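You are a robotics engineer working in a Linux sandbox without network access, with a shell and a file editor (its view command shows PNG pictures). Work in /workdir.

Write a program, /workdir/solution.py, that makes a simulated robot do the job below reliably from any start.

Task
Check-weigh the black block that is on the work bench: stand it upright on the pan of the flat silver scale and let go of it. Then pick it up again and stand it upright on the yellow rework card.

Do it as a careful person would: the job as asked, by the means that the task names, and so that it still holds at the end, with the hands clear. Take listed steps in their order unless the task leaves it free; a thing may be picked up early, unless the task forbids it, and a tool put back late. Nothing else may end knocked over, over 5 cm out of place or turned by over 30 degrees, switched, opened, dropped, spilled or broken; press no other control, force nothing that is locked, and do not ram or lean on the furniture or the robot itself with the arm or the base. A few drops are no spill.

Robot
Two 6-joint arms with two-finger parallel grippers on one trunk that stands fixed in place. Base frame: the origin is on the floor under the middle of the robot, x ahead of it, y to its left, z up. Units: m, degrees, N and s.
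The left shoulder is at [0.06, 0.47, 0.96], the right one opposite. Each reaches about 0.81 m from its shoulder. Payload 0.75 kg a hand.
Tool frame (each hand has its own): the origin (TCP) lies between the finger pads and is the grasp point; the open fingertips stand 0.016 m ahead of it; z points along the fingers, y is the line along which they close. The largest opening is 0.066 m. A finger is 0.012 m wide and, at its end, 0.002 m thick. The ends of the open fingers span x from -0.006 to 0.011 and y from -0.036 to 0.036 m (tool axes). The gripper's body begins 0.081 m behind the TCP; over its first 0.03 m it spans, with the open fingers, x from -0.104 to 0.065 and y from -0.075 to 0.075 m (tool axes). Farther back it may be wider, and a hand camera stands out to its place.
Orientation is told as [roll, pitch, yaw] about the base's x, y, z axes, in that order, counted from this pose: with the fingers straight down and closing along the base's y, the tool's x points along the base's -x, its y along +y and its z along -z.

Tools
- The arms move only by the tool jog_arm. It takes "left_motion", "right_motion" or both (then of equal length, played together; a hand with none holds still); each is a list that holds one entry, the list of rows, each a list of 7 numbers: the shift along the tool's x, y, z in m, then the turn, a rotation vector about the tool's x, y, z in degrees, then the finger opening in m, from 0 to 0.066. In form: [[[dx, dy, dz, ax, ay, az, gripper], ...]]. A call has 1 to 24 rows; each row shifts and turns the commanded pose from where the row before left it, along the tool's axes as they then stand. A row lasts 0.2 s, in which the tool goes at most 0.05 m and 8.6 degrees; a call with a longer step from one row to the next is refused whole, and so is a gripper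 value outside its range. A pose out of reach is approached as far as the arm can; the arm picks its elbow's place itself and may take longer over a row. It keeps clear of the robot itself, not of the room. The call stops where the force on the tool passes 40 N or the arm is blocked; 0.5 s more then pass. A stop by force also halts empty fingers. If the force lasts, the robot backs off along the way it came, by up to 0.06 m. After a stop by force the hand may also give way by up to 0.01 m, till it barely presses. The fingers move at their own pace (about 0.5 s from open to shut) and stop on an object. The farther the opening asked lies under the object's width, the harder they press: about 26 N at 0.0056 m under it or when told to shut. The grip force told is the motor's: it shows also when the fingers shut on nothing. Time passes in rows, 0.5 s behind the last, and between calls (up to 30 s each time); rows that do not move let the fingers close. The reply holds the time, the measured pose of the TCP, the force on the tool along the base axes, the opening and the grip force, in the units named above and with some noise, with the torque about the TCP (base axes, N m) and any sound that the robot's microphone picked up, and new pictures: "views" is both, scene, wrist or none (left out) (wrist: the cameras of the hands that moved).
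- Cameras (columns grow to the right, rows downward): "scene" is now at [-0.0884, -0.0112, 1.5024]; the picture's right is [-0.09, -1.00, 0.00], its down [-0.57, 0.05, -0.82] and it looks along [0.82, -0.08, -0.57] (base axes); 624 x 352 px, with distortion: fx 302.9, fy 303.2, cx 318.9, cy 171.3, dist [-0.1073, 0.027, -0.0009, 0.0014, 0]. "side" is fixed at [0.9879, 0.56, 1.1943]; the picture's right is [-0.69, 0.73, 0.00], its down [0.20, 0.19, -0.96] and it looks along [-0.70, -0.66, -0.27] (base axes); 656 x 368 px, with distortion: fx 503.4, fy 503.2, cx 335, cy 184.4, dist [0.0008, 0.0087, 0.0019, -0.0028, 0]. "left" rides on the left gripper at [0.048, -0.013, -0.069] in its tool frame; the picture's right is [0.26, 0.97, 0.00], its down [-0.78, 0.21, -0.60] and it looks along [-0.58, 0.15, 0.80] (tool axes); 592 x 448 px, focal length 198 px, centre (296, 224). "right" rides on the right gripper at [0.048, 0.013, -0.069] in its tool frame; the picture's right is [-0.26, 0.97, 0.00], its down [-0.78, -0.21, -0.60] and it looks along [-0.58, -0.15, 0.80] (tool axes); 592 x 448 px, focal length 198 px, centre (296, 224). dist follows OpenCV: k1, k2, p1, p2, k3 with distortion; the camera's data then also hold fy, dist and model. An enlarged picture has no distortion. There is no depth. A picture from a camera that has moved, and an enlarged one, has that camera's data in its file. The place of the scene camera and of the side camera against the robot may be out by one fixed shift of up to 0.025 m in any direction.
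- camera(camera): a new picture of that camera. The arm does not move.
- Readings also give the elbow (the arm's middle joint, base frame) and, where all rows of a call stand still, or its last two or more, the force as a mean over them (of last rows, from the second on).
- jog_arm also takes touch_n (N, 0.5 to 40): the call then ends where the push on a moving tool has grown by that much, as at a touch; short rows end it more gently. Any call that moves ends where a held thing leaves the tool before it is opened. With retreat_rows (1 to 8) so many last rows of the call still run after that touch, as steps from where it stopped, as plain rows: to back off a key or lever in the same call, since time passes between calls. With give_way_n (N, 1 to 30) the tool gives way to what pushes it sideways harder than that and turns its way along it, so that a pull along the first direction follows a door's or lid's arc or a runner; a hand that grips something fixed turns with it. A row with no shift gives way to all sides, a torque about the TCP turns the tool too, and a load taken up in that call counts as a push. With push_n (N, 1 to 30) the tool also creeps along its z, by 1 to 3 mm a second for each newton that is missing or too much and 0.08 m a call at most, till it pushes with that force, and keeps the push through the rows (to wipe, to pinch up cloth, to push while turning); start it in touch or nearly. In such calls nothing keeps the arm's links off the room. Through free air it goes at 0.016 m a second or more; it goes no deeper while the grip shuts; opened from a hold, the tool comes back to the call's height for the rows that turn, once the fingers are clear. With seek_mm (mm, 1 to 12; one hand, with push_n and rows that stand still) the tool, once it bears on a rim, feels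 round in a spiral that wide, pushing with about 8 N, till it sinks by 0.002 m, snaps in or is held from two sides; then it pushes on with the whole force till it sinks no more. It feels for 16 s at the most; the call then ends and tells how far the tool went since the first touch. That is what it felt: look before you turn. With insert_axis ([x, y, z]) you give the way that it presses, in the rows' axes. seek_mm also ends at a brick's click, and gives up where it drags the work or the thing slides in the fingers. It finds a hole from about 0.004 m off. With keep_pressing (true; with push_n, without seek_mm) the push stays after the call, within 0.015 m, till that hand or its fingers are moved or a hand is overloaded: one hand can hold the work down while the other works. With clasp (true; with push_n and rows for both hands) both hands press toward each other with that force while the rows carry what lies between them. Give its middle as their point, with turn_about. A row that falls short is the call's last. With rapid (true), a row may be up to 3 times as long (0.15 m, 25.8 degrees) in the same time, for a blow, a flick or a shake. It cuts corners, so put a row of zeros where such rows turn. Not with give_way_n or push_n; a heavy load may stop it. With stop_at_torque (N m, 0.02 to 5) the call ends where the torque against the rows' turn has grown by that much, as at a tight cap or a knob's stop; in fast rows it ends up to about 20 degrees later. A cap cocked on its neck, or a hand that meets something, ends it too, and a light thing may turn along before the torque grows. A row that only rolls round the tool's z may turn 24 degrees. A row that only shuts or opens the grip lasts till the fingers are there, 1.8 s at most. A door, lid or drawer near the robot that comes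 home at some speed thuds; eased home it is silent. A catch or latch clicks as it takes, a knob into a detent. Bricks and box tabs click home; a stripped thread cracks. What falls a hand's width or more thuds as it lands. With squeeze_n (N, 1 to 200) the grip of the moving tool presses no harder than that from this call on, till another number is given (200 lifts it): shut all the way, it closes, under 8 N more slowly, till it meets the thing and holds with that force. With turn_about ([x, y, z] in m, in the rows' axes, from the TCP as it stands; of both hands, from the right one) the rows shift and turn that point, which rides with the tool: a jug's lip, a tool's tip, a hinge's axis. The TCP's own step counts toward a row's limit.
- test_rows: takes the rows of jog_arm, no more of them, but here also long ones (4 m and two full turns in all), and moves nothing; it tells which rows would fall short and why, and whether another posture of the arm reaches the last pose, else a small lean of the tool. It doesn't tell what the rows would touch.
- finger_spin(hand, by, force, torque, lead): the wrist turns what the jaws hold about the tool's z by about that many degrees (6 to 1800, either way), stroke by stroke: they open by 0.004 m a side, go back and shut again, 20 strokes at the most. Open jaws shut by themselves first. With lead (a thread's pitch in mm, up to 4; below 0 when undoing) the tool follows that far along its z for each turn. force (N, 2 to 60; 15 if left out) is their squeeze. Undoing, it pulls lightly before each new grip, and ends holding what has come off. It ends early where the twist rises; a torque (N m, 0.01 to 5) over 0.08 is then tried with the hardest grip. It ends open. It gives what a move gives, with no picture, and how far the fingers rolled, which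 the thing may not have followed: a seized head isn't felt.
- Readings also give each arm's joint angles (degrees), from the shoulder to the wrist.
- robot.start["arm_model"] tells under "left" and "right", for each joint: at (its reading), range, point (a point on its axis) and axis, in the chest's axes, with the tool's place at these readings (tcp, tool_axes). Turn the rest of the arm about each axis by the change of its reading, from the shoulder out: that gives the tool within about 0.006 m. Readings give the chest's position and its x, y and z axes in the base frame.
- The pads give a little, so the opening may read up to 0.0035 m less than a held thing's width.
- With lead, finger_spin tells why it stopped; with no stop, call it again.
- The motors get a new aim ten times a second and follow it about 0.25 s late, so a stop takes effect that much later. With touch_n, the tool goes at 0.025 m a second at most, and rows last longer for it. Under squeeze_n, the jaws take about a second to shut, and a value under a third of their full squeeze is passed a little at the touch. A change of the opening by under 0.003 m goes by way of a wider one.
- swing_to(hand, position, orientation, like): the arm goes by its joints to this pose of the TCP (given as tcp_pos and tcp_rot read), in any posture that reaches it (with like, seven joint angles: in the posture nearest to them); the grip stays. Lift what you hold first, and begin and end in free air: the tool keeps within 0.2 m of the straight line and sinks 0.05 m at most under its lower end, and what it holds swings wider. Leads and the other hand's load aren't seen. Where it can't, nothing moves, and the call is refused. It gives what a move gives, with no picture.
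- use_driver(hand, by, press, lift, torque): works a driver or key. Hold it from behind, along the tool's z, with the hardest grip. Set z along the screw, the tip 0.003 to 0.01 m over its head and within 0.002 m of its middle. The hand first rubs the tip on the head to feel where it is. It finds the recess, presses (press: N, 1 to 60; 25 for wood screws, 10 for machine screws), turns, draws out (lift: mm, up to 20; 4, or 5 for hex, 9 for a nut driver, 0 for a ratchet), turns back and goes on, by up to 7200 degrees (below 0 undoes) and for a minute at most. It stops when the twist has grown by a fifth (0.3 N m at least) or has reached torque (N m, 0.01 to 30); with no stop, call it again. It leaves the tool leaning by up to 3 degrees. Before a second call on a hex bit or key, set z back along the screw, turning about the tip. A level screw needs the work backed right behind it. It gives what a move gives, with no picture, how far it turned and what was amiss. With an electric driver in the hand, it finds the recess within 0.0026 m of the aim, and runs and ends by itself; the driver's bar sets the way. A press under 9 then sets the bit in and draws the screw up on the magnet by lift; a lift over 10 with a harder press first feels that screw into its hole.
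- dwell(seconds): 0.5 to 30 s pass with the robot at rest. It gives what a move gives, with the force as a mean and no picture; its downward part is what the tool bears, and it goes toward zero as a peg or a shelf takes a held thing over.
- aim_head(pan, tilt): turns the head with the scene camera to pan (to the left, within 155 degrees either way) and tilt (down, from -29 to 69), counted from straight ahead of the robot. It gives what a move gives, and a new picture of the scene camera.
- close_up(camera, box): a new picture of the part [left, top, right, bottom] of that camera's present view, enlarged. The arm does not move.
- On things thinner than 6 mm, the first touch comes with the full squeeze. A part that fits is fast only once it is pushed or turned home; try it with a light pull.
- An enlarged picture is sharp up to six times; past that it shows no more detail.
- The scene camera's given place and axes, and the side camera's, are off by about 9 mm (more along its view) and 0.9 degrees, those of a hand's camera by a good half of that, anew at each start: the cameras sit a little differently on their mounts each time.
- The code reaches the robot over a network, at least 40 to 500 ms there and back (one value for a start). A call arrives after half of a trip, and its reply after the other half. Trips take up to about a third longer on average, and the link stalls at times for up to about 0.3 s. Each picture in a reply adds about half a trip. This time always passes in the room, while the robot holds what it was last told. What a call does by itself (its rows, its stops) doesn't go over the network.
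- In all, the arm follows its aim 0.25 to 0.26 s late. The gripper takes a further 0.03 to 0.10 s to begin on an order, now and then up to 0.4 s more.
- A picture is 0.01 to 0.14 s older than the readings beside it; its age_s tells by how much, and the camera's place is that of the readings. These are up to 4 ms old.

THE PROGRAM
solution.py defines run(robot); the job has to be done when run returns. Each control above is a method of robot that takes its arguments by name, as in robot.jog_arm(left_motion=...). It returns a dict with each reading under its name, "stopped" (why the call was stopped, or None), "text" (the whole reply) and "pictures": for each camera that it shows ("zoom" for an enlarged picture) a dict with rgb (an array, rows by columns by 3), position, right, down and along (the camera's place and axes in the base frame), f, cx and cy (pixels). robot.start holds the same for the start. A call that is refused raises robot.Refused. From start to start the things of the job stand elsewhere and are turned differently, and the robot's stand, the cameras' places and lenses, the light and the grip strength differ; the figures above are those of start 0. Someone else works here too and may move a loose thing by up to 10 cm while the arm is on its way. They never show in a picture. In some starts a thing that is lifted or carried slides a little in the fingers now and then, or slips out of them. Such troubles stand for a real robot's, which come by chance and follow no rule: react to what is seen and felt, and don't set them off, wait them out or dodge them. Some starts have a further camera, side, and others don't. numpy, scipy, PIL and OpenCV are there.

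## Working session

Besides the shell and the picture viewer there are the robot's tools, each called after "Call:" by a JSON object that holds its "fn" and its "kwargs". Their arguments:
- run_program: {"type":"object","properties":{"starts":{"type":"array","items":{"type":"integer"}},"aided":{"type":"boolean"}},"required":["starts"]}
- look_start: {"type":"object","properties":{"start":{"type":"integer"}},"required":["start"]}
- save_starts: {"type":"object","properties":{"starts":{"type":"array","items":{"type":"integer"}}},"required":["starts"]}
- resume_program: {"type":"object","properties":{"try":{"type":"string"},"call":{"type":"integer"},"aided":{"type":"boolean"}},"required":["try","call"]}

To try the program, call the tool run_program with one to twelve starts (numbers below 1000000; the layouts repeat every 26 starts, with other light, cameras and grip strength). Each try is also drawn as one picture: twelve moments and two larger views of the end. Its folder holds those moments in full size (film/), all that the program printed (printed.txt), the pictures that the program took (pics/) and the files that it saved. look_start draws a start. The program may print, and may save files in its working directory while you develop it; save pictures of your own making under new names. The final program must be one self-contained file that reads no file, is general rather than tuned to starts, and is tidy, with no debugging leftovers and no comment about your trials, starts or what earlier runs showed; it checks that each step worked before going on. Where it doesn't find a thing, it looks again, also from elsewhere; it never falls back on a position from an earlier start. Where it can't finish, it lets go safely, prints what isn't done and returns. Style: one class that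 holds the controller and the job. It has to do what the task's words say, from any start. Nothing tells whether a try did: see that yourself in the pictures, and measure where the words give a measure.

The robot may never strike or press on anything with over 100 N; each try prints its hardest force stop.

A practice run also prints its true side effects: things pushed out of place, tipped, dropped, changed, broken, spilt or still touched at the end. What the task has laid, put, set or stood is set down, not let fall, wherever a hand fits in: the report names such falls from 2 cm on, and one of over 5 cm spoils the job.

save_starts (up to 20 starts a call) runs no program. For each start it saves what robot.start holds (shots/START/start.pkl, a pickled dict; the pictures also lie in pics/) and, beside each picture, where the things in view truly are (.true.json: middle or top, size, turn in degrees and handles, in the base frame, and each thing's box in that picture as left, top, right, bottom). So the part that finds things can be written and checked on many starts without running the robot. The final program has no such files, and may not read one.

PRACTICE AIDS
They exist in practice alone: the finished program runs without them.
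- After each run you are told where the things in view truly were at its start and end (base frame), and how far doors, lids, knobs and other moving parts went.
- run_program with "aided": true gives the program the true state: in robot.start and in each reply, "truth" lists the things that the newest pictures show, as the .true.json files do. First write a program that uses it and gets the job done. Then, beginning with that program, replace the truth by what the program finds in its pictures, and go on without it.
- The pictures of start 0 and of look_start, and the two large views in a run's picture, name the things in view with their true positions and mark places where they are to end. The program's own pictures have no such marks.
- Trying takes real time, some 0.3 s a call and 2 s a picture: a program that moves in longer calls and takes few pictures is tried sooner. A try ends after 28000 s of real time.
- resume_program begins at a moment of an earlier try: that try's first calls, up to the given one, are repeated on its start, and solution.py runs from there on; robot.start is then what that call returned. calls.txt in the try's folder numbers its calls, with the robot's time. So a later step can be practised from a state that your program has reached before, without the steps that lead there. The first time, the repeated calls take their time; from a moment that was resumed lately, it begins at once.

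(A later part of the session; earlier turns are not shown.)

```bash
cd /workdir && ls && ls runs dev && cat dev/p0_head.py dev/p1_geom.py dev/p2_vision.py
```

```text
dev
pics
runs
shots
solution.py
start0
dev:
an.py
build.py
kin.py
m0.png
m1.png
m2.png
mont.py
p0_head.py
p1_geom.py
p2_vision.py
p3_look.py
p4_move.py
p5_plan.py
p6_job.py
p7_dev.py
p8_run.py
rect.py
s.png
s2.png
sheet.py
summ.py
t2.py
tf.py
th.py
tips.py
tp.py
tv.py
xhead.py

runs:
003_start0
004_start1
004_start10
004_start11
004_start12
004_start2
004_start3
004_start4
004_start5
004_start6
004_start7
004_start8
004_start9
005_start1
005_start21
006_start0
"""Check-weigh the black block on the scale, then stand it on the rework card.

Lengths are in m, angles in degrees, all in the robot's base frame. A pose is a
pair (position, rotation matrix). A thing's origin is the middle of its foot,
or of its top face if it is flat; its x runs along its longer side. A hand's
heading is the direction in which its fingers lean away from straight down.
"""
import cv2
import numpy as np
from scipy.spatial.transform import Rotation

# The bench and the things on it.
BENCH_Z = 0.85
WORK_AREA = ((0.18, 0.76), (-0.34, 0.52))
BLOCK = np.array([0.072, 0.036, 0.096])
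CARD = np.array([0.127, 0.076])
SCALE = np.array([0.22, 0.17])
SCALE_HEIGHT = 0.018
PAN = np.array([0.140, 0.146])
PAN_OFFSET = 0.018
DISPLAY = ((-0.086, 0.0), (0.024, 0.060))
TARE_BUTTON = ((-0.086, -0.055), (0.018, 0.018))

# The robot.
UP = np.array([0.0, 0.0, 1.0])
FINGERS_DOWN = np.diag([-1.0, 1.0, -1.0])
SHOULDERS = {"left": np.array([0.06, 0.47, 0.96]), "right": np.array([0.06, -0.47, 0.96])}
UPPER_ARM, ELBOW_OFFSET, FOREARM, HAND_LENGTH = 0.3059, 11.2, 0.3, 0.2
OPEN = 0.066
FINGERTIP = np.array([[0.0135, 0.0462, -0.009], [0.0091, 0.033, 0.016],
                      [-0.0012, 0.033, 0.016], [-0.0057, 0.033, -0.009]])

# How the job is done.
PARKED = {"left": np.array([0.36, 0.45, 1.11]), "right": np.array([0.36, -0.45, 1.11])}
TRAVEL_Z = 1.06
GRIP_HEIGHT = 0.062
STAND_OFFS = (0.14, 0.09, 0.045, 0.0)
CARRY_GAP = 0.03
LEANS = np.arange(10, 60, 5)
HEADINGS = np.arange(-180, 180, 5)
EASY_REACH, FULL_REACH = 0.57, 0.6
MOST_CARRIES = 12


class CheckWeigher:
    """Finds the things with the head camera and grips by the hand cameras.

    The head camera and each arm disagree by some centimetres, so the fingers are
    guided by what their own camera sees, and the held block by where the head
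    camera sees it against its goal.
    """

    def __init__(self, robot):
        self.robot = robot
        self.readings = dict(robot.start)
        self.head = robot.start["pictures"]["scene"]
        self.aims = {hand: self.tool(hand) for hand in SHOULDERS}
        self.openings = {hand: OPEN for hand in SHOULDERS}
        self.mounts = {}    # hand -> its camera's position and axes in the tool frame
        self.shifts = {}    # hand -> a place as that arm reads it, less the same as the head sees it
        self.seen = {}      # thing -> its latest pose, as the head sees it
        self.held = None    # the held block's pose in the tool frame
        self.weighed = False

    # ------------------------------------------------------------ geometry

    @staticmethod
    def turn(yaw):
        return Rotation.from_euler("z", yaw, degrees=True).as_matrix()

    @staticmethod
    def yaw_of(axis):
        return float(np.degrees(np.arctan2(axis[1], axis[0])))

    @staticmethod
    def wrap(angle, period=360.0):
        return (angle + period / 2) % period - period / 2

    @staticmethod
    def grid(*axes):
        return np.stack(np.meshgrid(*axes, indexing="ij"), -1).reshape(-1, len(axes))

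    @staticmethod
    def rounded_rectangle(size, radius, z=0.0):
        points = []
        for corner, signs in enumerate([(1, 1), (-1, 1), (-1, -1), (1, -1)]):
            centre = (np.asarray(size) / 2 - radius) * signs
            for angle in np.radians(90 * corner + np.linspace(0, 90, 4)):
                points.append([*(centre + radius * np.array([np.cos(angle), np.sin(angle)])), z])
        return np.array(points)

    @classmethod
    def block_shape(cls):
        """The block's hull: upright edges and top edges are rounded."""
        rings = [(0.0, 0.0005), (0.0, BLOCK[2] - 0.005), (0.0015, BLOCK[2] - 0.0015), (0.005, BLOCK[2])]
        return np.vstack([cls.rounded_rectangle(BLOCK[:2] - 2 * inset, 0.002, z) for inset, z in rings])

    # ------------------------------------------------------------ pictures

    @staticmethod
    def view_of(picture):
        """A picture with its camera's axes and the channels that things are told by."""
        rgb = cv2.GaussianBlur(picture["rgb"].astype(np.float32), (0, 0), 0.8)
        grey = rgb.mean(axis=2)
        pale = rgb[grey >= np.percentile(grey, 60)]
        red, green, blue = np.moveaxis(rgb / np.median(pale, axis=0), 2, 0)
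        level = (red + green + blue) / 3 + 0.1
        yellow = np.where(blue > 0.65, (np.minimum(red, green) - blue) / level, 0)
        return dict(picture, axes=np.array([picture["right"], picture["down"], picture["along"]]),
                    grey=grey, pale=float(np.median(pale)),
                    unyellow=np.float32(1 - np.clip(yellow, 0, 0.4)),
                    green=np.float32((green - (red + blue) / 2) / level))

    @staticmethod
    def project(view, points):
        local = (np.asarray(points) - view["position"]) @ view["axes"].T
        return local[..., :2] / np.maximum(local[..., 2:], 0.005) * view["f"] + [view["cx"], view["cy"]]

    @staticmethod
    def on_level(view, ray, z):
        """Where a ray from the camera meets the height z."""
        return view["position"] + ray * (z - view["position"][2]) / ray[2]

    @staticmethod
    def sample(image, pixels):
        """The image's values at these pixels, NaN outside of it."""
        pixels = np.float32(pixels)
        return cv2.remap(image, pixels[..., 0], pixels[..., 1], cv2.INTER_LINEAR,
                         borderMode=cv2.BORDER_CONSTANT, borderValue=np.nan)

    @classmethod
    def outline(cls, view, parts, pose, spacing=4.0):
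        """Points along the silhouettes of convex parts, and their outward normals in the picture."""
        points, normals = [], []
        for part in parts:
            placed = pose[0] + part @ pose[1].T
            pixels = cls.project(view, placed)
            ring = cv2.convexHull(np.float32(pixels), returnPoints=False)[:, 0]
            start, end = ring, np.roll(ring, -1)
            edges = pixels[end] - pixels[start]
            lengths = np.linalg.norm(edges, axis=1) + 1e-9
            ends = np.cumsum(lengths)
            along = np.arange(spacing / 2, ends[-1], max(spacing, ends[-1] / 200))
            i = np.searchsorted(ends, along)
            back = ((ends[i] - along) / lengths[i])[:, None]
            points.append(placed[start[i]] * back + placed[end[i]] * (1 - back))
            normals.append(edges[i, ::-1] * [1, -1] / lengths[i, None])
        return np.vstack(points), np.vstack(normals)

    @staticmethod
    def contrast(view, channel, inner, outer):
        """How plain a step from inside a thing to outside is, from 0 to 1."""
        if channel == "unyellow":
            return np.clip((outer - inner) / 0.15, 0, 1)
        if channel == "edge":
            return np.clip(np.abs(outer - inner) / (0.2 * view["pale"]), 0, 1)
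        dark = np.clip(2 - inner / (0.35 * view["pale"]), 0, 1)
        return dark * np.clip(2 * (outer - inner) / (outer + inner + 0.1 * view["pale"]), 0, 1)

    @classmethod
    def channel_image(cls, view, channel):
        image = view["unyellow" if channel == "unyellow" else "grey"]
        return np.where(view["hidden"], np.float32(np.nan), image) if "hidden" in view else image

    @classmethod
    def scan(cls, view, parts, pose, shifts, gap=4.0):
        """The shifted pose whose silhouette best frames something dark, and its score."""
        image = cls.channel_image(view, "dark")
        points, normals = cls.outline(view, parts, pose, spacing=6.0)
        pixels = cls.project(view, points + shifts[:, None])
        steps = cls.contrast(view, "dark", cls.sample(image, pixels - gap * normals),
                             cls.sample(image, pixels + gap * normals))
        scores = np.nan_to_num(steps, nan=0.25).mean(axis=1)
        best = int(np.argmax(scores))
        return (pose[0] + shifts[best], pose[1]), float(scores[best])

    @classmethod
    def nearest_edges(cls, view, channel, pixels, normals, reach):
        """For each outline point: the distance to the plainest edge along its normal, and its contrast."""
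        steps = np.arange(-reach - 2.0, reach + 2.1, 0.5)
        profile = cls.sample(cls.channel_image(view, channel), pixels[:, None] + normals[:, None] * steps[:, None])
        seen = np.isfinite(profile[:, np.abs(steps) <= 3]).all(axis=1)
        plain = np.nan_to_num(cls.contrast(view, channel, profile[:, :-8], profile[:, 8:]))
        slope = np.nan_to_num(profile[:, 6:-2] - profile[:, 2:-6])
        slope = np.abs(slope) if channel == "edge" else np.maximum(slope, 0)
        steps = steps[4:-4]
        best = np.argmax(plain * np.sqrt(slope) * np.exp(-0.5 * (steps / reach) ** 2), axis=1)
        peak = slope ** 3 * (np.abs(steps - steps[best, None]) <= 1.5) + 1e-12
        offsets = (peak * steps).sum(axis=1) / peak.sum(axis=1)
        return offsets, plain[np.arange(len(best)), best] * seen, seen

    @classmethod
    def fit(cls, view, channel, parts, pose, slack, reaches=(10, 8, 6, 4, 3, 3)):
        """Move a pose till the silhouette lies on the picture's edges.

        slack holds how far it may be off: three shifts and three turns. Returns
        the pose and the share of the visible outline that lies on an edge.
        """
        slack = np.concatenate([slack[:3], np.radians(slack[3:])])
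        (position, rotation), moved, share = pose, np.zeros(6), 0.0
        for reach in reaches:
            points, normals = cls.outline(view, parts, (position, rotation))
            pixels = cls.project(view, points)
            offsets, plain, seen = cls.nearest_edges(view, channel, pixels, normals, reach)
            if seen.sum() < 12:
                return pose, 0.0
            share = float(((plain > 0.25) & (np.abs(offsets) < 1.5)).sum() / seen.sum())
            nudges = [np.broadcast_to(axis, points.shape) for axis in np.eye(3)]
            nudges += [np.cross(axis, points - position) for axis in np.eye(3)]
            slopes = np.column_stack([((cls.project(view, points + 1e-5 * nudge) - pixels) * normals).sum(axis=1)
                                      for nudge in nudges]) / 1e-5
            step = np.zeros(6)
            for _ in range(6):
                weights = 0.3 * plain / (1 + ((offsets - slopes @ step) / (0.35 * reach)) ** 2) ** 2
                step = np.linalg.solve(slopes.T * weights @ slopes + np.diag(slack ** -2),
                                       slopes.T * weights @ offsets - moved / slack ** 2)
            moved += step
            position, rotation = position + step[:3], Rotation.from_rotvec(step[3:]).as_matrix() @ rotation
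        return (position, rotation), share

    @classmethod
    def top_view(cls, view, image, z, area, cell):
        """The picture as seen from straight above: rows run along x, columns along y."""
        xs, ys = (np.arange(*span, cell) for span in area)
        points = cls.grid(xs, ys, [z]).reshape(len(xs), len(ys), 3)
        return cls.sample(image, cls.project(view, points)), points

    @classmethod
    def stencil(cls, yaw, cell, centre, size, radius=0.001):
        """A top-view mask of a rounded rectangle on a thing that is turned by yaw."""
        half = int(0.16 / cell)
        corners = (cls.rounded_rectangle(size, radius) + [*centre, 0]) @ cls.turn(yaw).T
        mask = np.zeros((2 * half + 1, 2 * half + 1), np.uint8)
        cv2.fillPoly(mask, [np.int32((corners[:, 1::-1] / cell + half) * 16)], 255, cv2.LINE_AA, 4)
        return np.float32(mask) / 255

    @staticmethod
    def mean_under(image, mask):
        return cv2.filter2D(image, -1, mask / np.abs(mask).sum(), borderType=cv2.BORDER_CONSTANT)

    @classmethod
    def best_match(cls, points, yaws, score_map):
        """The pose at the highest of the top-view scores over all yaws."""
        best = (-np.inf, None)
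        for yaw in yaws:
            scores = score_map(yaw)
            at = np.unravel_index(np.argmax(scores), scores.shape)
            if scores[at] > best[0]:
                best = (float(scores[at]), (points[at], cls.turn(yaw)))
        return best

    @classmethod
    def levelled(cls, view, pose, z):
        """A fitted pose, slid along the line of sight to its known height."""
        return cls.on_level(view, pose[0] - view["position"], z), pose[1]

    @classmethod
    def find_card(cls, view, area=WORK_AREA):
        cell = 0.003
        top, points = cls.top_view(view, view["unyellow"], BENCH_Z, area, cell)
        yellow = np.nan_to_num(1 - top)

        def score_map(yaw):
            face = cls.stencil(yaw, cell, (0, 0), CARD)
            border = cls.stencil(yaw, cell, (0, 0), CARD + 0.03) - face
            return cls.mean_under(yellow, face) - cls.mean_under(yellow, border)

        score, pose = cls.best_match(points, range(0, 180, 5), score_map)
        pose, share = cls.fit(view, "unyellow", [cls.rounded_rectangle(CARD, 0.0)], pose,
                              [0.03, 0.03, 0.02, 0.5, 0.5, 10])
        cls.dbg = (score, share, pose[0][2] - BENCH_Z)  # DEV
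        return cls.levelled(view, pose, BENCH_Z) if score > 0.02 and share > 0.45 else None

    @classmethod
    def find_scale(cls, view, area=WORK_AREA):
        """The scale is told by its rim, its green display and its dark button together."""
        cell, z = 0.0025, BENCH_Z + SCALE_HEIGHT
        grey, points = cls.top_view(view, view["grey"] / view["pale"], z, area, cell)
        lit = np.float32(np.nan_to_num(grey) > 0.35)
        grey = np.nan_to_num(grey, nan=1.0)
        green = np.clip(np.nan_to_num(cls.top_view(view, view["green"], z, area, cell)[0]) / 0.05, -1, 1) * lit
        across = [cv2.Sobel(grey, -1, dy, dx) / 8 for dx, dy in ((1, 0), (0, 1))]
        clear = cv2.erode(lit, np.ones((5, 5)))

        def score_map(yaw):
            cos, sin = np.cos(np.radians(yaw)), np.sin(np.radians(yaw))
            lengthwise = np.abs(across[0] * cos + across[1] * sin)
            crosswise = np.abs(across[1] * cos - across[0] * sin)
            ridge = cv2.GaussianBlur(np.tanh((lengthwise - crosswise) / 0.02) * clear, (0, 0), 1.2)
            ends, sides = (cls.stencil(yaw, cell, (0, 0), SCALE + grow + 0.005)
                           - cls.stencil(yaw, cell, (0, 0), SCALE + grow * [1, 1] + shrink)
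                           for grow, shrink in ((np.array([0, -0.04]), [-0.005, 0.005]),
                                                (np.array([-0.04, 0]), [0.005, -0.005])))
            score = cls.mean_under(ridge, ends - sides) + 0.03 * cos
            for image, (centre, size), weight in ((green, DISPLAY, 0.25), (1 - np.minimum(grey, 1.3), TARE_BUTTON, 0.3)):
                mark = cls.stencil(yaw, cell, centre, size, 0.006)
                border = cls.stencil(yaw, cell, centre, np.add(size, 0.016), 0.006) - mark
                score += weight * (cls.mean_under(image, mark) - cls.mean_under(image, border))
            return score

        score, pose = cls.best_match(points, range(0, 360, 5), score_map)
        pose, share = cls.fit(view, "edge", [cls.rounded_rectangle(SCALE, 0.018)], pose,
                              [0.03, 0.03, 0.02, 0.5, 0.5, 10], reaches=(6, 5, 4, 3, 3))
        cls.dbg = (score, share, pose[0][2] - z)  # DEV
        return cls.levelled(view, pose, z) if score > 0.3 and share > 0.3 else None

    @classmethod
    def find_block(cls, view, area=WORK_AREA):
        """The block's pose, standing or lying, from the dark spots of its size."""
        middle = np.array([np.mean(area[0]), np.mean(area[1]), BENCH_Z])
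        size = view["f"] * BLOCK[1] / np.linalg.norm(middle - view["position"])
        dark = np.float32(view["grey"] < 0.4 * view["pale"])
        spots = cv2.GaussianBlur(dark, (0, 0), 0.5 * size) - cv2.GaussianBlur(dark, (0, 0), 1.5 * size)
        peaks = np.argwhere((spots == cv2.dilate(spots, np.ones((15, 15)))) & (spots > 0.25))
        shifts = cls.grid(np.arange(-0.016, 0.017, 0.004), np.arange(-0.016, 0.017, 0.004), [0.0])
        shape, best = [cls.block_shape()], (0.0, None)
        for row, column in sorted(peaks, key=lambda at: -spots[tuple(at)])[:5]:
            ray = np.array([column - view["cx"], row - view["cy"], view["f"]]) @ view["axes"]
            for lie, height in (((0, 0), BLOCK[2]), ((0, 90), BLOCK[0]), ((90, 0), BLOCK[1])):
                centre = cls.on_level(view, ray, BENCH_Z + height / 2)
                if not all(low <= value <= high for value, (low, high) in zip(centre, area)):
                    continue
                turns = [Rotation.from_euler("xyz", [*lie, yaw], degrees=True).as_matrix() for yaw in range(0, 180, 10)]
                trials = [cls.scan(view, shape, (centre - rotation[:, 2] * BLOCK[2] / 2, rotation), shifts, 0.12 * size)
                          for rotation in turns]
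                for pose, _ in sorted(trials, key=lambda trial: -trial[1])[:3]:
                    pose, share = cls.fit(view, "dark", shape, pose, [0.03, 0.03, 0.015, 0.5, 0.5, 15])
                    if share > best[0]:
                        best = (share, pose)
        cls.dbg = best[0]  # DEV
        return best[1] if best[0] > 0.6 else None
```

```bash
cd /workdir && cat dev/p3_look.py dev/p4_move.py
```

```text
    # ------------------------------------------------------------ looking

    def face(self, pan=8, tilt=47):
        self.head = self.call("aim_head", pan=pan, tilt=tilt)["pictures"]["scene"]

    def look_at(self, area):
        """An enlarged head picture of this part of the bench, or None if it is out of view."""
        head = self.head
        local = (self.grid(*area, [BENCH_Z]) - head["position"]) @ np.array([head["right"], head["down"], head["along"]]).T
        lens = np.array([[head["f"], 0, head["cx"]], [0, head.get("fy", head["f"]), head["cy"]], [0, 0, 1]])
        pixels = cv2.projectPoints(local, np.zeros(3), np.zeros(3), lens,
                                   np.array(head.get("dist", np.zeros(5)), float))[0][:, 0]
        low, high = np.clip([pixels.min(axis=0), pixels.max(axis=0)], 0, head["rgb"].shape[1::-1])
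        if (high - low).min() < 20:
            return None
        return self.view_of(self.call("close_up", camera="scene", box=[int(v) for v in (*low, *high)])["pictures"]["zoom"])

    @staticmethod
    def around(position, radius):
        return tuple((value - radius, value + radius) for value in position[:2])

    def search(self, thing, area):
        view = self.look_at(area)
        finder = {"block": self.find_block, "scale": self.find_scale, "card": self.find_card}[thing]
        return finder(view, area) if view else None

    def locate(self, thing):
        """Look for a thing where it last was, else all over the bench, and measure it from close up."""
        (near, far), (right, left) = WORK_AREA
        tiles = [(xs, (y - 0.24, y + 0.24)) for xs in ((near + 0.14, far + 0.04), (near - 0.04, far - 0.2))
                 for y in np.linspace(right + 0.2, left - 0.2, 3)]
        pose = self.seen.pop(thing, None)
        if pose:
            pose = self.search(thing, self.around(pose[0], 0.16))
        for pan in (None, 25, -10):
            if pose:
                break
            if pan is not None:
                self.face(pan)
            for area in [WORK_AREA] + tiles:
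                glimpse = self.search(thing, area)
                pose = glimpse and self.search(thing, self.around(glimpse[0], 0.16))
                if pose:
                    break
            if pan is not None:
                self.face()
                pose = pose and self.search(thing, self.around(pose[0], 0.16))
        if not pose:
            raise LookupError(f"the {thing} isn't in sight")
        if thing == "block" and self.is_standing(pose):
            pose = self.levelled(self.head, pose, BENCH_Z)
            on_scale = self.levelled(self.head, pose, BENCH_Z + SCALE_HEIGHT)
            if self.lies_within(on_scale[0], self.seen["scale"], SCALE):
                pose = on_scale
        self.seen[thing] = pose
        self.note("locate", thing=thing, pose=pose, dbg=self.dbg)  # DEV
        return pose

    @staticmethod
    def is_standing(block):
        return block[1][2, 2] > 0.9

    @staticmethod
    def lies_within(position, pose, size):
        return bool((np.abs((position - pose[0]) @ pose[1])[..., :2] <= np.asarray(size) / 2).all())

    def goal(self, name):
        """The pose and the size of the pan or of the card."""
        if name == "card":
            return self.seen["card"], CARD
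        position, rotation = self.seen["scale"]
        return (position + PAN_OFFSET * rotation[:, 0], rotation), PAN

    def bare_spots(self):
        """Places between the arms where the bench is clear enough to stand the block."""
        area, cell = ((0.2, 0.68), (-0.34, 0.36)), 0.004
        view = self.look_at(area)
        grey, points = self.top_view(view, view["grey"] / view["pale"], BENCH_Z, area, cell)
        grey = np.nan_to_num(grey)
        rough = cv2.morphologyEx(grey, cv2.MORPH_GRADIENT, np.ones((3, 3)))
        taken = (grey < 0.5) | (cv2.medianBlur(rough, 3) > 0.2)
        for thing, size in (("scale", SCALE), ("card", CARD)):
            if thing in self.seen:
                position, rotation = self.seen[thing]
                taken |= (np.abs((points - position) @ rotation)[..., :2] < size / 2 + 0.01).all(axis=2)
        room = cv2.distanceTransform(np.pad(np.uint8(~taken), 1), cv2.DIST_L2, 5)[1:-1, 1:-1] * cell
        points, room = points[::5, ::5].reshape(-1, 3), room[::5, ::5].ravel()
        self.note("bare", taken=taken, grey=grey)  # DEV
        return points[room > 0.06], room[room > 0.06]

    def calibrate(self, hand):
        """Find where a hand's camera sits, from its own fingertips against the bench."""
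        fingers, span = [FINGERTIP, FINGERTIP * [1, -1, 1]], np.arange(-0.014, 0.015, 0.002)
        for inward in (0.0, 0.1, 0.2):
            if inward:
                self.move(hand, (PARKED[hand] + [0.03, -inward * np.sign(PARKED[hand][1]), 0], FINGERS_DOWN))
            view = self.view_of(self.call("camera", camera=hand)["pictures"][hand])
            pose, _ = self.scan(view, fingers, self.tool(hand), self.grid(span, span, span), gap=3.0)
            (position, rotation), share = self.fit(view, "dark", fingers, pose, [0.01] * 3 + [0.5] * 3, (6, 5, 4, 3, 3))
            self.note("calibrate", hand=hand, share=share, d=(position - self.tool(hand)[0]) @ rotation)  # DEV
            if share > 0.55:
                self.mounts[hand] = ((view["position"] - position) @ rotation, view["axes"] @ rotation)
                return
        raise RuntimeError(f"the {hand} camera doesn't show its fingertips")

    def hand_view(self, hand):
        """A hand camera's picture, with the fingers masked."""
        view = self.view_of(self.call("camera", camera=hand)["pictures"][hand])
        (position, rotation), (offset, axes) = self.tool(hand), self.mounts[hand]
        view.update(position=position + rotation @ offset, axes=axes @ rotation.T)
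        finger = FINGERTIP + [0, (self.width(hand) - OPEN) / 2, 0]
        finger[[0, 3]] += 1.6 * (finger[[0, 3]] - finger[[1, 2]])
        hidden = np.zeros(view["grey"].shape, np.uint8)
        for side in (1, -1):
            cv2.fillPoly(hidden, [np.int32(self.project(view, position + finger * [1, side, 1] @ rotation.T))], 1)
        view["hidden"] = cv2.dilate(hidden, np.ones((7, 7))) > 0
        return view

    def block_by_hand(self, hand, expected, radius, turn_slack):
        """The block's pose as this arm reads it, near where it is expected."""
        view, shape, span = self.hand_view(hand), [self.block_shape()], np.arange(-radius, radius + 1e-4, 0.004)
        heights = [-0.015, 0, 0.015] if radius > 0.02 else [0.0]
        pose, _ = self.scan(view, shape, expected, self.grid(span, span, heights), gap=5.0)
        pose, share = self.fit(view, "dark", shape, pose, [0.02, 0.02, 0.012] + [turn_slack] * 3,
                               (14, 12, 10, 8, 6, 4, 3, 3))
        self.note("by_hand", hand=hand, share=share, pose=pose, expected=expected, tool=self.tool(hand), view=view)  # DEV
        if share < 0.55:
            raise RuntimeError(f"the block isn't where the {hand} hand expects it")
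        return pose

    def held_block(self, hand):
        position, rotation = self.tool(hand)
        return position + rotation @ self.held[0], rotation @ self.held[1]

    def sight_held_block(self, hand, view):
        """Tie the arm's readings to where the head sees the foot of the held block."""
        position, rotation = self.held_block(hand)
        expected, span = position - self.shifts[hand], np.arange(-0.051, 0.052, 0.003)
        foot = [np.vstack([self.rounded_rectangle(BLOCK[:2], 0.002, z) for z in (0.0, 0.05)])]
        pose, _ = self.scan(view, foot, (expected, rotation), self.grid(span, span, [0.0]), gap=5.0)
        pose, share = self.fit(view, "dark", foot, pose, [0.02, 0.02, 0.01, 2, 2, 5])
        self.note("held", hand=hand, share=share, pose=self.levelled(view, pose, expected[2]), expected=expected, view=view, raw=pose)  # DEV
        if share > 0.35:
            self.shifts[hand] = position - self.levelled(view, pose, expected[2])[0]
        return share > 0.35

    def goal_stays(self, name, view):
        """Whether the part of the goal that the hand leaves in view is still where it was."""
        thing = "card" if name == "card" else "scale"
        channel, shape = (("unyellow", self.rounded_rectangle(CARD, 0.0)) if name == "card"
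                          else ("edge", self.rounded_rectangle(SCALE, 0.018)))
        view = dict(view, hidden=cv2.dilate(np.uint8(view["grey"] < 0.45 * view["pale"]), np.ones((5, 5))) > 0)
        pose, share = self.fit(view, channel, [shape], self.seen[thing], [0.005, 0.005, 0.01, 0.5, 0.5, 2], (6, 4, 3, 3))
        self.note("stays", thing=thing, share=share, pose=pose, was=self.seen[thing])  # DEV
        return share > 0.5

    # ------------------------------------------------------------ moving

    def call(self, name, **arguments):
        reply = getattr(self.robot, name)(**arguments)
        self.readings.update(reply)
        self.record(name, arguments, reply)  # DEV
        return reply

    def tool(self, hand):
        turn = Rotation.from_euler("xyz", self.readings[f"{hand}_tcp_rot"], degrees=True).as_matrix()
        return np.array(self.readings[f"{hand}_tcp_pos"], float), turn @ FINGERS_DOWN

    def width(self, hand):
        return self.readings[f"{hand}_grip_width"]

    def holds_block(self, hand):
        return abs(self.width(hand) - BLOCK[1]) < 0.007

    @staticmethod
    def hand_rotation(heading, lean):
        heading, lean = np.broadcast_arrays(heading, lean)
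        turns = Rotation.from_euler("ZY", np.column_stack([heading.ravel(), -lean.ravel()]), degrees=True)
        return turns.as_matrix().reshape(heading.shape + (3, 3)) @ FINGERS_DOWN

    def move(self, hand, *poses, pace=0.04):
        """Lead the commanded pose straight through these poses, easing in and out of each leg."""
        rows = []
        for position, rotation in poses:
            start, turned = self.aims[hand]
            turn = Rotation.from_matrix(turned.T @ rotation).as_rotvec(degrees=True)
            count = int(np.ceil(max(np.linalg.norm(position - start) / pace, np.linalg.norm(turn) / 8, 0.01) * 1.3))
            shares = np.minimum(np.minimum(np.arange(count), np.arange(count)[::-1]) + 1.0, max(count / 8, 1))
            for share in shares / shares.sum():
                rows.append([float(v) for v in (*(share * (position - start) @ turned), *(share * turn), self.openings[hand])])
                turned = turned @ Rotation.from_rotvec(share * turn, degrees=True).as_matrix()
            self.aims[hand] = (np.array(position), rotation)
        for first in range(0, len(rows), 24):
            stopped = self.call("jog_arm", **{f"{hand}_motion": [rows[first:first + 24]]})["stopped"]
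            if stopped:
                self.aims[hand] = self.tool(hand)
                raise RuntimeError(f"the {hand} arm was stopped ({stopped})")

    def set_fingers(self, hand, opening):
        self.openings[hand] = opening
        self.move(hand, self.aims[hand], self.aims[hand])

    def nudge(self, hand, pose, pace=0.012):
        """Move by what is missing to this pose, which carries the soft arm's sag along."""
        (position, rotation), (aim, aimed) = self.tool(hand), self.aims[hand]
        aim = pose[0] + np.clip(aim - position, -0.04, 0.04)
        if self.stretch(hand, aim, pose[1]) > FULL_REACH:
            raise RuntimeError(f"the {hand} arm can't reach that far")
        lag = np.clip(Rotation.from_matrix(aimed @ rotation.T).as_rotvec(degrees=True), -4, 4)
        self.move(hand, (aim, Rotation.from_rotvec(lag, degrees=True).as_matrix() @ pose[1]), pace=pace)

    def settle(self, hand, pose, tolerance):
        """Nudge till the tool reads within the tolerance (level, height) of this pose."""
        for _ in range(6):
            miss = pose[0] - self.tool(hand)[0]
            if np.hypot(*miss[:2]) < tolerance[0] and abs(miss[2]) < tolerance[1]:
                return
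            self.nudge(hand, pose)

    def travel(self, hand, pose):
        """Take the empty hand to a pose, above everything that stands on the bench."""
        (start, turned), (end, rotation) = self.aims[hand], pose
        high_start, high_end = (np.array([*p[:2], max(p[2], TRAVEL_Z)]) for p in (start, end))
        middle = (high_start + high_end) / 2
        self.move(hand, (high_start, turned), (middle, self.halfway(hand, middle, turned, rotation)),
                  (high_end, rotation), pose)

    def halfway(self, hand, position, first, second):
        """The rotation between two others, going round by the side that faces away from the shoulder."""
        outward = self.yaw_of(position - SHOULDERS[hand])
        one, other = (self.wrap(self.yaw_of(rotation[:, 1]) - 90 - outward) for rotation in (first, second))
        first, second = self.turn((other - one) / 2) @ first, self.turn((one - other) / 2) @ second
        return Rotation.from_matrix([first, second]).mean().as_matrix()

    def withdraw(self, hand):
        """Draw the fingers straight back off the block, keeping it midway between them."""
        position, rotation = self.tool(hand)
        for distance in (0.02, 0.045, 0.075, 0.11):
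            self.nudge(hand, (position - distance * rotation[:, 2], rotation))

    def park(self, hand):
        """Take the open hand out of the head's view; the swing makes its commanded pose exactly known."""
        self.openings[hand] = OPEN
        self.travel(hand, (PARKED[hand], FINGERS_DOWN))
        try:
            self.call("swing_to", hand=hand, position=PARKED[hand].tolist(), orientation=[0, 0, 0],
                      like=[4, -10, 0, 92, 0, 98, 4])
        except self.robot.Refused:
            self.aims[hand] = self.tool(hand)
```

```bash
cd /workdir && cat dev/p5_plan.py dev/p6_job.py dev/p7_dev.py dev/p8_run.py dev/build.py dev/an.py
```

```text
    # ------------------------------------------------------------ planning

    @staticmethod
    def stretch(hand, position, rotation):
        """The distance from the shoulder to the wrist."""
        return np.linalg.norm(position - HAND_LENGTH * rotation[..., 2] - SHOULDERS[hand], axis=-1)

    @classmethod
    def strain(cls, hand, position, rotation, reach):
        """How awkward a pose is for the arm; infinite near its limits or with its wrist straight."""
        wrist = position - HAND_LENGTH * rotation[..., 2] - SHOULDERS[hand]
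        stretch, level = np.linalg.norm(wrist, axis=-1), np.hypot(wrist[..., 0], wrist[..., 1])
        at_shoulder, at_wrist = (np.arccos(np.clip((a ** 2 + stretch ** 2 - b ** 2) / (2 * a * stretch), -1, 1))
                                 for a, b in ((UPPER_ARM, FOREARM), (FOREARM, UPPER_ARM)))
        rise = np.arctan2(wrist[..., 2], level)
        shoulder = 90 - np.degrees(rise + at_shoulder) - ELBOW_OFFSET
        outward, slope = wrist * [1, 1, 0] / level[..., None], (rise - at_wrist)[..., None]
        forearm, under = outward * np.cos(slope) + UP * np.sin(slope), outward * np.sin(slope) - UP * np.cos(slope)
        x, y, z = (rotation[..., axis] for axis in range(3))
        bend = np.degrees(np.arccos(np.clip(np.vecdot(forearm, z), -1, 1)))
        twist = np.degrees(np.arctan2(np.vecdot(np.cross(UP, outward), z), np.vecdot(under, z)))
        roll = np.degrees(np.arctan2(np.vecdot(forearm, y), -np.vecdot(forearm, x)))
        possible = ((stretch < reach) & (level > 0.15) & (shoulder < 68) & (bend > 10) & (bend < 118)
                    & (np.abs(twist) < 110) & (np.abs(roll) < 160))
        strain = (np.maximum(stretch - 0.52, 0) / 0.05) ** 2 + (np.maximum(30 - bend, 0) / 20) ** 2 + (twist / 90) ** 2
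        return np.where(possible, strain, np.inf)

    def grip_costs(self, hand, feet, headings, reach=EASY_REACH):
        """The cost of holding the block at these places, by place, heading and lean."""
        shift = self.shifts.get(hand, next(iter(self.shifts.values()), np.zeros(3)))
        grips = (np.atleast_2d(feet) + shift + GRIP_HEIGHT * UP)[:, None, None]
        headings = np.asarray(headings)[:, None]
        rotation = self.hand_rotation(headings, LEANS)
        away = grips - STAND_OFFS[0] * rotation[..., 2]
        above = away + np.maximum(TRAVEL_Z - away[..., 2:], 0) * UP
        strains = [self.strain(hand, position, rotation, limit) for position, limit in
                   ((grips, reach), (grips + 0.05 * UP, reach + 0.01), (away, reach + 0.015), (above, reach + 0.015))]
        backward = (np.maximum(np.abs(self.wrap(headings)) - 85, 0) / 25) ** 2
        return sum(strains) / 4 + backward + ((LEANS - 30) / 35) ** 2

    def plan(self, name):
        """The next carry toward a goal: straight there, or to a bare spot where a better grip is to be had.

        Returns the hand, its lean, its headings at both ends, and the bare spot or None.
        """
        (foot, rotation), ((goal, goal_rotation), _) = self.seen["block"], self.goal(name)
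        grips = self.yaw_of(rotation[:, 0]) + np.array([0, 180])
        askew = np.abs(self.wrap(HEADINGS - self.yaw_of(goal_rotation[:, 0]), 180))[:, None]
        askew = 1.5 * np.minimum(askew / 45, 1) ** 2 * (name == "card")
        spots = None
        for reach in (EASY_REACH, (EASY_REACH + FULL_REACH) / 2):
            picks = {hand: self.grip_costs(hand, foot, grips, reach)[0] for hand in SHOULDERS}
            places = {hand: self.grip_costs(hand, goal, HEADINGS, reach)[0] + askew for hand in SHOULDERS}
            options = []
            for hand in SHOULDERS:
                costs = picks[hand][:, None] + places[hand]
                grip, heading, lean = np.unravel_index(np.argmin(costs), costs.shape)
                options.append((costs.min(), (hand, LEANS[lean], grips[grip], HEADINGS[heading], None)))
            if not np.isfinite(min(cost for cost, _ in options)):
                spots, room = self.bare_spots() if spots is None else (spots, room)
                rests = {hand: self.grip_costs(hand, spots, HEADINGS, reach - 0.02) for hand in SHOULDERS}
                onward = np.min([(rests[hand] + places[hand].min(axis=0)).min(axis=2) for hand in SHOULDERS], axis=0)
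                onward = np.minimum(onward, np.roll(onward, len(HEADINGS) // 2, axis=1))
                onward += (np.maximum(0.1 - room, 0)[:, None] / 0.04) ** 2 + 2 * np.linalg.norm(spots - foot, axis=1)[:, None]
                for hand in SHOULDERS if len(spots) else ():
                    costs = picks[hand][:, None, None] + rests[hand] + onward[..., None]
                    grip, spot, heading, lean = np.unravel_index(np.argmin(costs), costs.shape)
                    options.append((costs.min(), (hand, LEANS[lean], grips[grip], HEADINGS[heading], spots[spot])))
            cost, carry = min(options, key=lambda option: option[0])
            self.note("plan", name=name, cost=cost, carry=carry, reach=reach)  # DEV
            if np.isfinite(cost):
                return carry
        raise LookupError(f"no arm can bring the block to the {name}")

    # ------------------------------------------------------------ the job

    def pick(self, hand, lean, heading):
        """Close in along the fingers, looking at each step, and grip the block across its thickness."""
        if hand not in self.mounts:
            self.calibrate(hand)
        foot = self.seen["block"][0]
        block = (foot + self.shifts.get(hand, np.zeros(3)), self.turn(heading))
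        in_block = self.hand_rotation(0, lean)

        def grip(stand_off):
            rotation = block[1] @ in_block
            return block[0] + GRIP_HEIGHT * block[1][:, 2] - stand_off * rotation[:, 2], rotation

        self.travel(hand, grip(STAND_OFFS[0]))
        block = self.block_by_hand(hand, block, 0.064, 4.0)
        for stand_off in STAND_OFFS[1:]:
            for _ in range(5):
                self.nudge(hand, grip(stand_off))
                block = self.block_by_hand(hand, block, 0.012, 3.0 if stand_off > 0.05 else 0.7)
                miss = np.abs((grip(stand_off)[0] - self.tool(hand)[0]) @ block[1])
                if miss[1] < (0.004 if stand_off else 0.003) and miss.max() < (0.012 if stand_off else 0.006):
                    break
            if miss[1] > 0.008 or miss.max() > 0.02:
                raise RuntimeError(f"the {hand} hand can't be lined up with the block")
        self.shifts[hand] = block[0] - foot
        self.set_fingers(hand, 0.0)
        if not self.holds_block(hand):
            raise RuntimeError(f"the {hand} hand has missed the block")
        position, rotation = self.tool(hand)
        self.held = ((block[0] - position) @ rotation * [1, 0, 1], in_block.T)
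        self.note("gripped", hand=hand, held=self.held)  # DEV

    def holding_pose(self, hand, foot, upright):
        """The tool's pose that puts the held block's foot at a place that the head sees."""
        return foot + self.shifts[hand] - upright @ self.held[0], upright

    def lower(self, hand, pose):
        """Go down in short steps till the arm no longer follows, because the block stands."""
        start = self.tool(hand)[0]
        aim, aimed = self.aims[hand]
        step, stalled = max(start[2] - pose[0][2] - 0.004, 0.006), 0
        for _ in range(16):
            before = self.tool(hand)[0]
            aim = aim + np.clip(pose[0] - before, -0.004, 0.004) * [0.6, 0.6, 0] * (before[2] > pose[0][2] + 0.004) - step * UP
            self.move(hand, (aim, aimed), pace=0.005)
            height = self.tool(hand)[0][2]
            stalled = stalled + 1 if before[2] - height < 0.3 * step and height > aim[2] + 0.004 else 0
            self.note("lower", dz=height - pose[0][2], lag=height - aim[2], stalled=stalled, f=self.readings[f"{hand}_ft_force"])  # DEV
            if stalled >= (2 if height < pose[0][2] + 0.008 else 4):
                self.move(hand, (aim + 0.008 * UP, aimed), pace=0.005)
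                return
            step = 0.005
        raise RuntimeError("the block meets nothing to stand on")

    def place(self, hand, name, heading, spot):
        """Carry the held block low over the bench and stand it on its goal, or on a bare spot."""
        start, gripped = self.tool(hand)
        upright = self.turn(heading - self.yaw_of(gripped[:, 1]) + 90) @ gripped
        foot = self.goal(name)[0][0] if spot is None else spot
        rise = BENCH_Z + SCALE_HEIGHT + CARRY_GAP - self.seen["block"][0][2]
        self.settle(hand, (start + rise * UP, gripped), (0.015, 0.008))
        over = self.holding_pose(hand, foot, upright)[0]
        over[2] = start[2] + rise
        sag = (self.aims[hand][0] - self.tool(hand)[0]) * UP * 0.7
        middle = (start + rise * UP + over) / 2
        self.move(hand, (middle + sag, self.halfway(hand, middle, gripped, upright)), (over + sag, upright), pace=0.025)
        for _ in range(4):
            self.settle(hand, self.holding_pose(hand, foot + 0.02 * UP, upright), (0.003, 0.008))
            self.hand_view(hand)  # DEV
            view = self.look_at(self.around(foot, 0.16))
            if spot is None and not self.goal_stays(name, view):
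                raise RuntimeError(f"the {name} has been moved")
            self.sight_held_block(hand, view)
            miss = self.holding_pose(hand, foot, upright)[0] - self.tool(hand)[0]
            if np.hypot(*miss[:2]) < 0.012:
                break
        self.settle(hand, self.holding_pose(hand, foot + 0.015 * UP, upright), (0.003, 0.008))
        self.lower(hand, self.holding_pose(hand, foot, upright))
        self.sight_held_block(hand, self.look_at(self.around(foot, 0.16)))
        self.set_fingers(hand, OPEN)
        self.held = None
        self.seen["block"] = (foot, upright)
        self.note("released", goal=name if spot is None else "spot")  # DEV

    def stands_on(self, name):
        pose, size = self.goal(name)
        block = self.seen["block"]
        return self.is_standing(block) and self.lies_within(block[0], pose, size - BLOCK[1:2] * (2 if name == "pan" else 1.2))

    def work(self):
        for hand in SHOULDERS:
            self.park(hand)
        self.face()
        for _ in range(MOST_CARRIES):
            for thing in ("scale", "block"):
                self.locate(thing)
            if not self.weighed and self.stands_on("pan"):
                self.weighed = True
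            self.locate("card")
            if self.weighed and self.stands_on("card"):
                return
            name = "card" if self.weighed else "pan"
            if not self.is_standing(self.seen["block"]):
                raise LookupError("the block lies")
            hand, lean, grip_heading, heading, spot = self.plan(name)
            try:
                self.pick(hand, lean, grip_heading)
                self.place(hand, name, heading, spot)
            except RuntimeError as trouble:
                print(trouble)
                self.note("trouble", text=str(trouble))  # DEV
                if self.holds_block(hand):
                    raise
                self.held = None
                self.set_fingers(hand, OPEN)
            self.withdraw(hand)
            self.park(hand)

    def run(self):
        try:
            self.work()
        except (RuntimeError, LookupError) as trouble:
            print("Not done:", trouble)

    log = []  # DEV
    dbg = None  # DEV

    def record(self, name, arguments, reply):  # DEV
        self.log.append((name, arguments, reply))  # DEV

    def note(self, kind, **data):  # DEV
        if "view" in data: data["view"] = {k: v for k, v in data["view"].items() if k in ("position", "axes", "f", "cx", "cy")}  # DEV
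        self.log.append(("note:" + kind, data, {"aims": dict(self.aims), "time": self.readings["time"]}))  # DEV


def run(robot):
    CheckWeigher.log = [("start", {}, robot.start)]  # DEV
    import pickle  # DEV
    try: return CheckWeigher(robot).run()  # DEV
    finally: pickle.dump(CheckWeigher.log, open("log.pkl", "wb"))  # DEV
    CheckWeigher(robot).run()
import sys,glob,re
s=''.join(open(f).read() for f in sorted(glob.glob('/workdir/dev/p[0-9]_*.py')))
if 'final' in sys.argv:
    s=''.join(l for l in s.splitlines(True) if not l.rstrip().endswith('# DEV'))
    s=re.sub(r'\n{4,}','\n\n\n',s)
compile(s,'solution.py','exec')
open('/workdir/solution.py','w').write(s)
print(len(s.splitlines()),'lines')
import pickle,sys,glob,numpy as np
from scipy.spatial.transform import Rotation as Rot
np.set_printoptions(precision=1,suppress=True)
def load(d):
    L=pickle.load(open(d+'/log.pkl','rb')); return L
def tr(r):
    t=r.get('truth') or []
    return t['things'] if isinstance(t,dict) else t
def yaw(R): return np.degrees(np.arctan2(R[1,0],R[0,0]))
def show(d,verbose):
    L=load(d); T={}; k=0; print('==',d)
    for n,a,r in L:
        if not n.startswith('note'):
            if n!='start': k+=1
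            for x in tr(r): T[x['name']]=x
            if r.get('stopped'): print(k,'STOP',r['stopped'])
            if verbose>1 and n in('jog_arm','swing_to'):
                h='left' if ('left_motion' in a or a.get('hand')=='left') else 'right'
                print(k,n,h,len(a[h+'_motion'][0]) if n=='jog_arm' else '',r[h+'_tcp_pos'],r[h+'_tcp_rot'],r[h+'_grip_width'],r[h+'_ft_force'],[l for l in r['text'].splitlines() if 'sound' in l or 'heard' in l])
            continue
        n=n[5:]; b=T.get('black block'); B=f"B {b['centre']} {b['yaw']} t{b['tilt']}" if b else ''
        if n=='locate':
            if verbose: print(k,n,a['thing'],(a['pose'][0]).round(3).tolist(),'%.0f'%yaw(a['pose'][1]),'up %.2f'%a['pose'][1][2,2],np.round(a['dbg'],2).tolist())
        elif n=='by_hand':
            p,R=a['pose']; t,Rt=a['tool']; g=p+.062*R[:,2]
            if verbose: print(k,n,'sh %.2f'%a['share'],'grip in tool',(g-t)@Rt*1000,'jump',(p-a['expected'][0])@R*1000,np.degrees(Rot.from_matrix(a['expected'][1].T@R).as_rotvec()),B)
        elif n=='held':
            if verbose: print(k,n,'sh %.2f'%a['share'],'corr',(a['pose'][0]-a['expected'])*1000,'rawdz %.0f'%((a['raw'][0][2]-a['expected'][2])*1000),B)
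        elif n=='stays':
            if verbose: print(k,n,a['thing'],'sh %.2f'%a['share'],(a['pose'][0]-a['was'][0])*1000)
        elif n=='lower':
            if verbose: print(k,n,'dz %.1f lag %.1f'%(a['dz']*1000,a['lag']*1000),a['stalled'],a['f'])
        elif n=='bare': pass
        elif n=='calibrate':
            if verbose: print(k,n,a['hand'],'%.2f'%a['share'],a['d']*1000)
        elif n=='gripped': print(k,n,a['hand'],a['held'][0]*1000,B)
        else: print(k,n,{x:(np.round(y,3).tolist() if isinstance(y,(np.ndarray,float)) else y) for x,y in a.items() if x!='carry'},[(np.round(c,2).tolist() if not isinstance(c,str) and c is not None else c) for c in a['carry']] if 'carry' in a else '',B)
if __name__=='__main__':
    v=int(sys.argv[1])
    for d in sys.argv[2:]: show(d,v)
```

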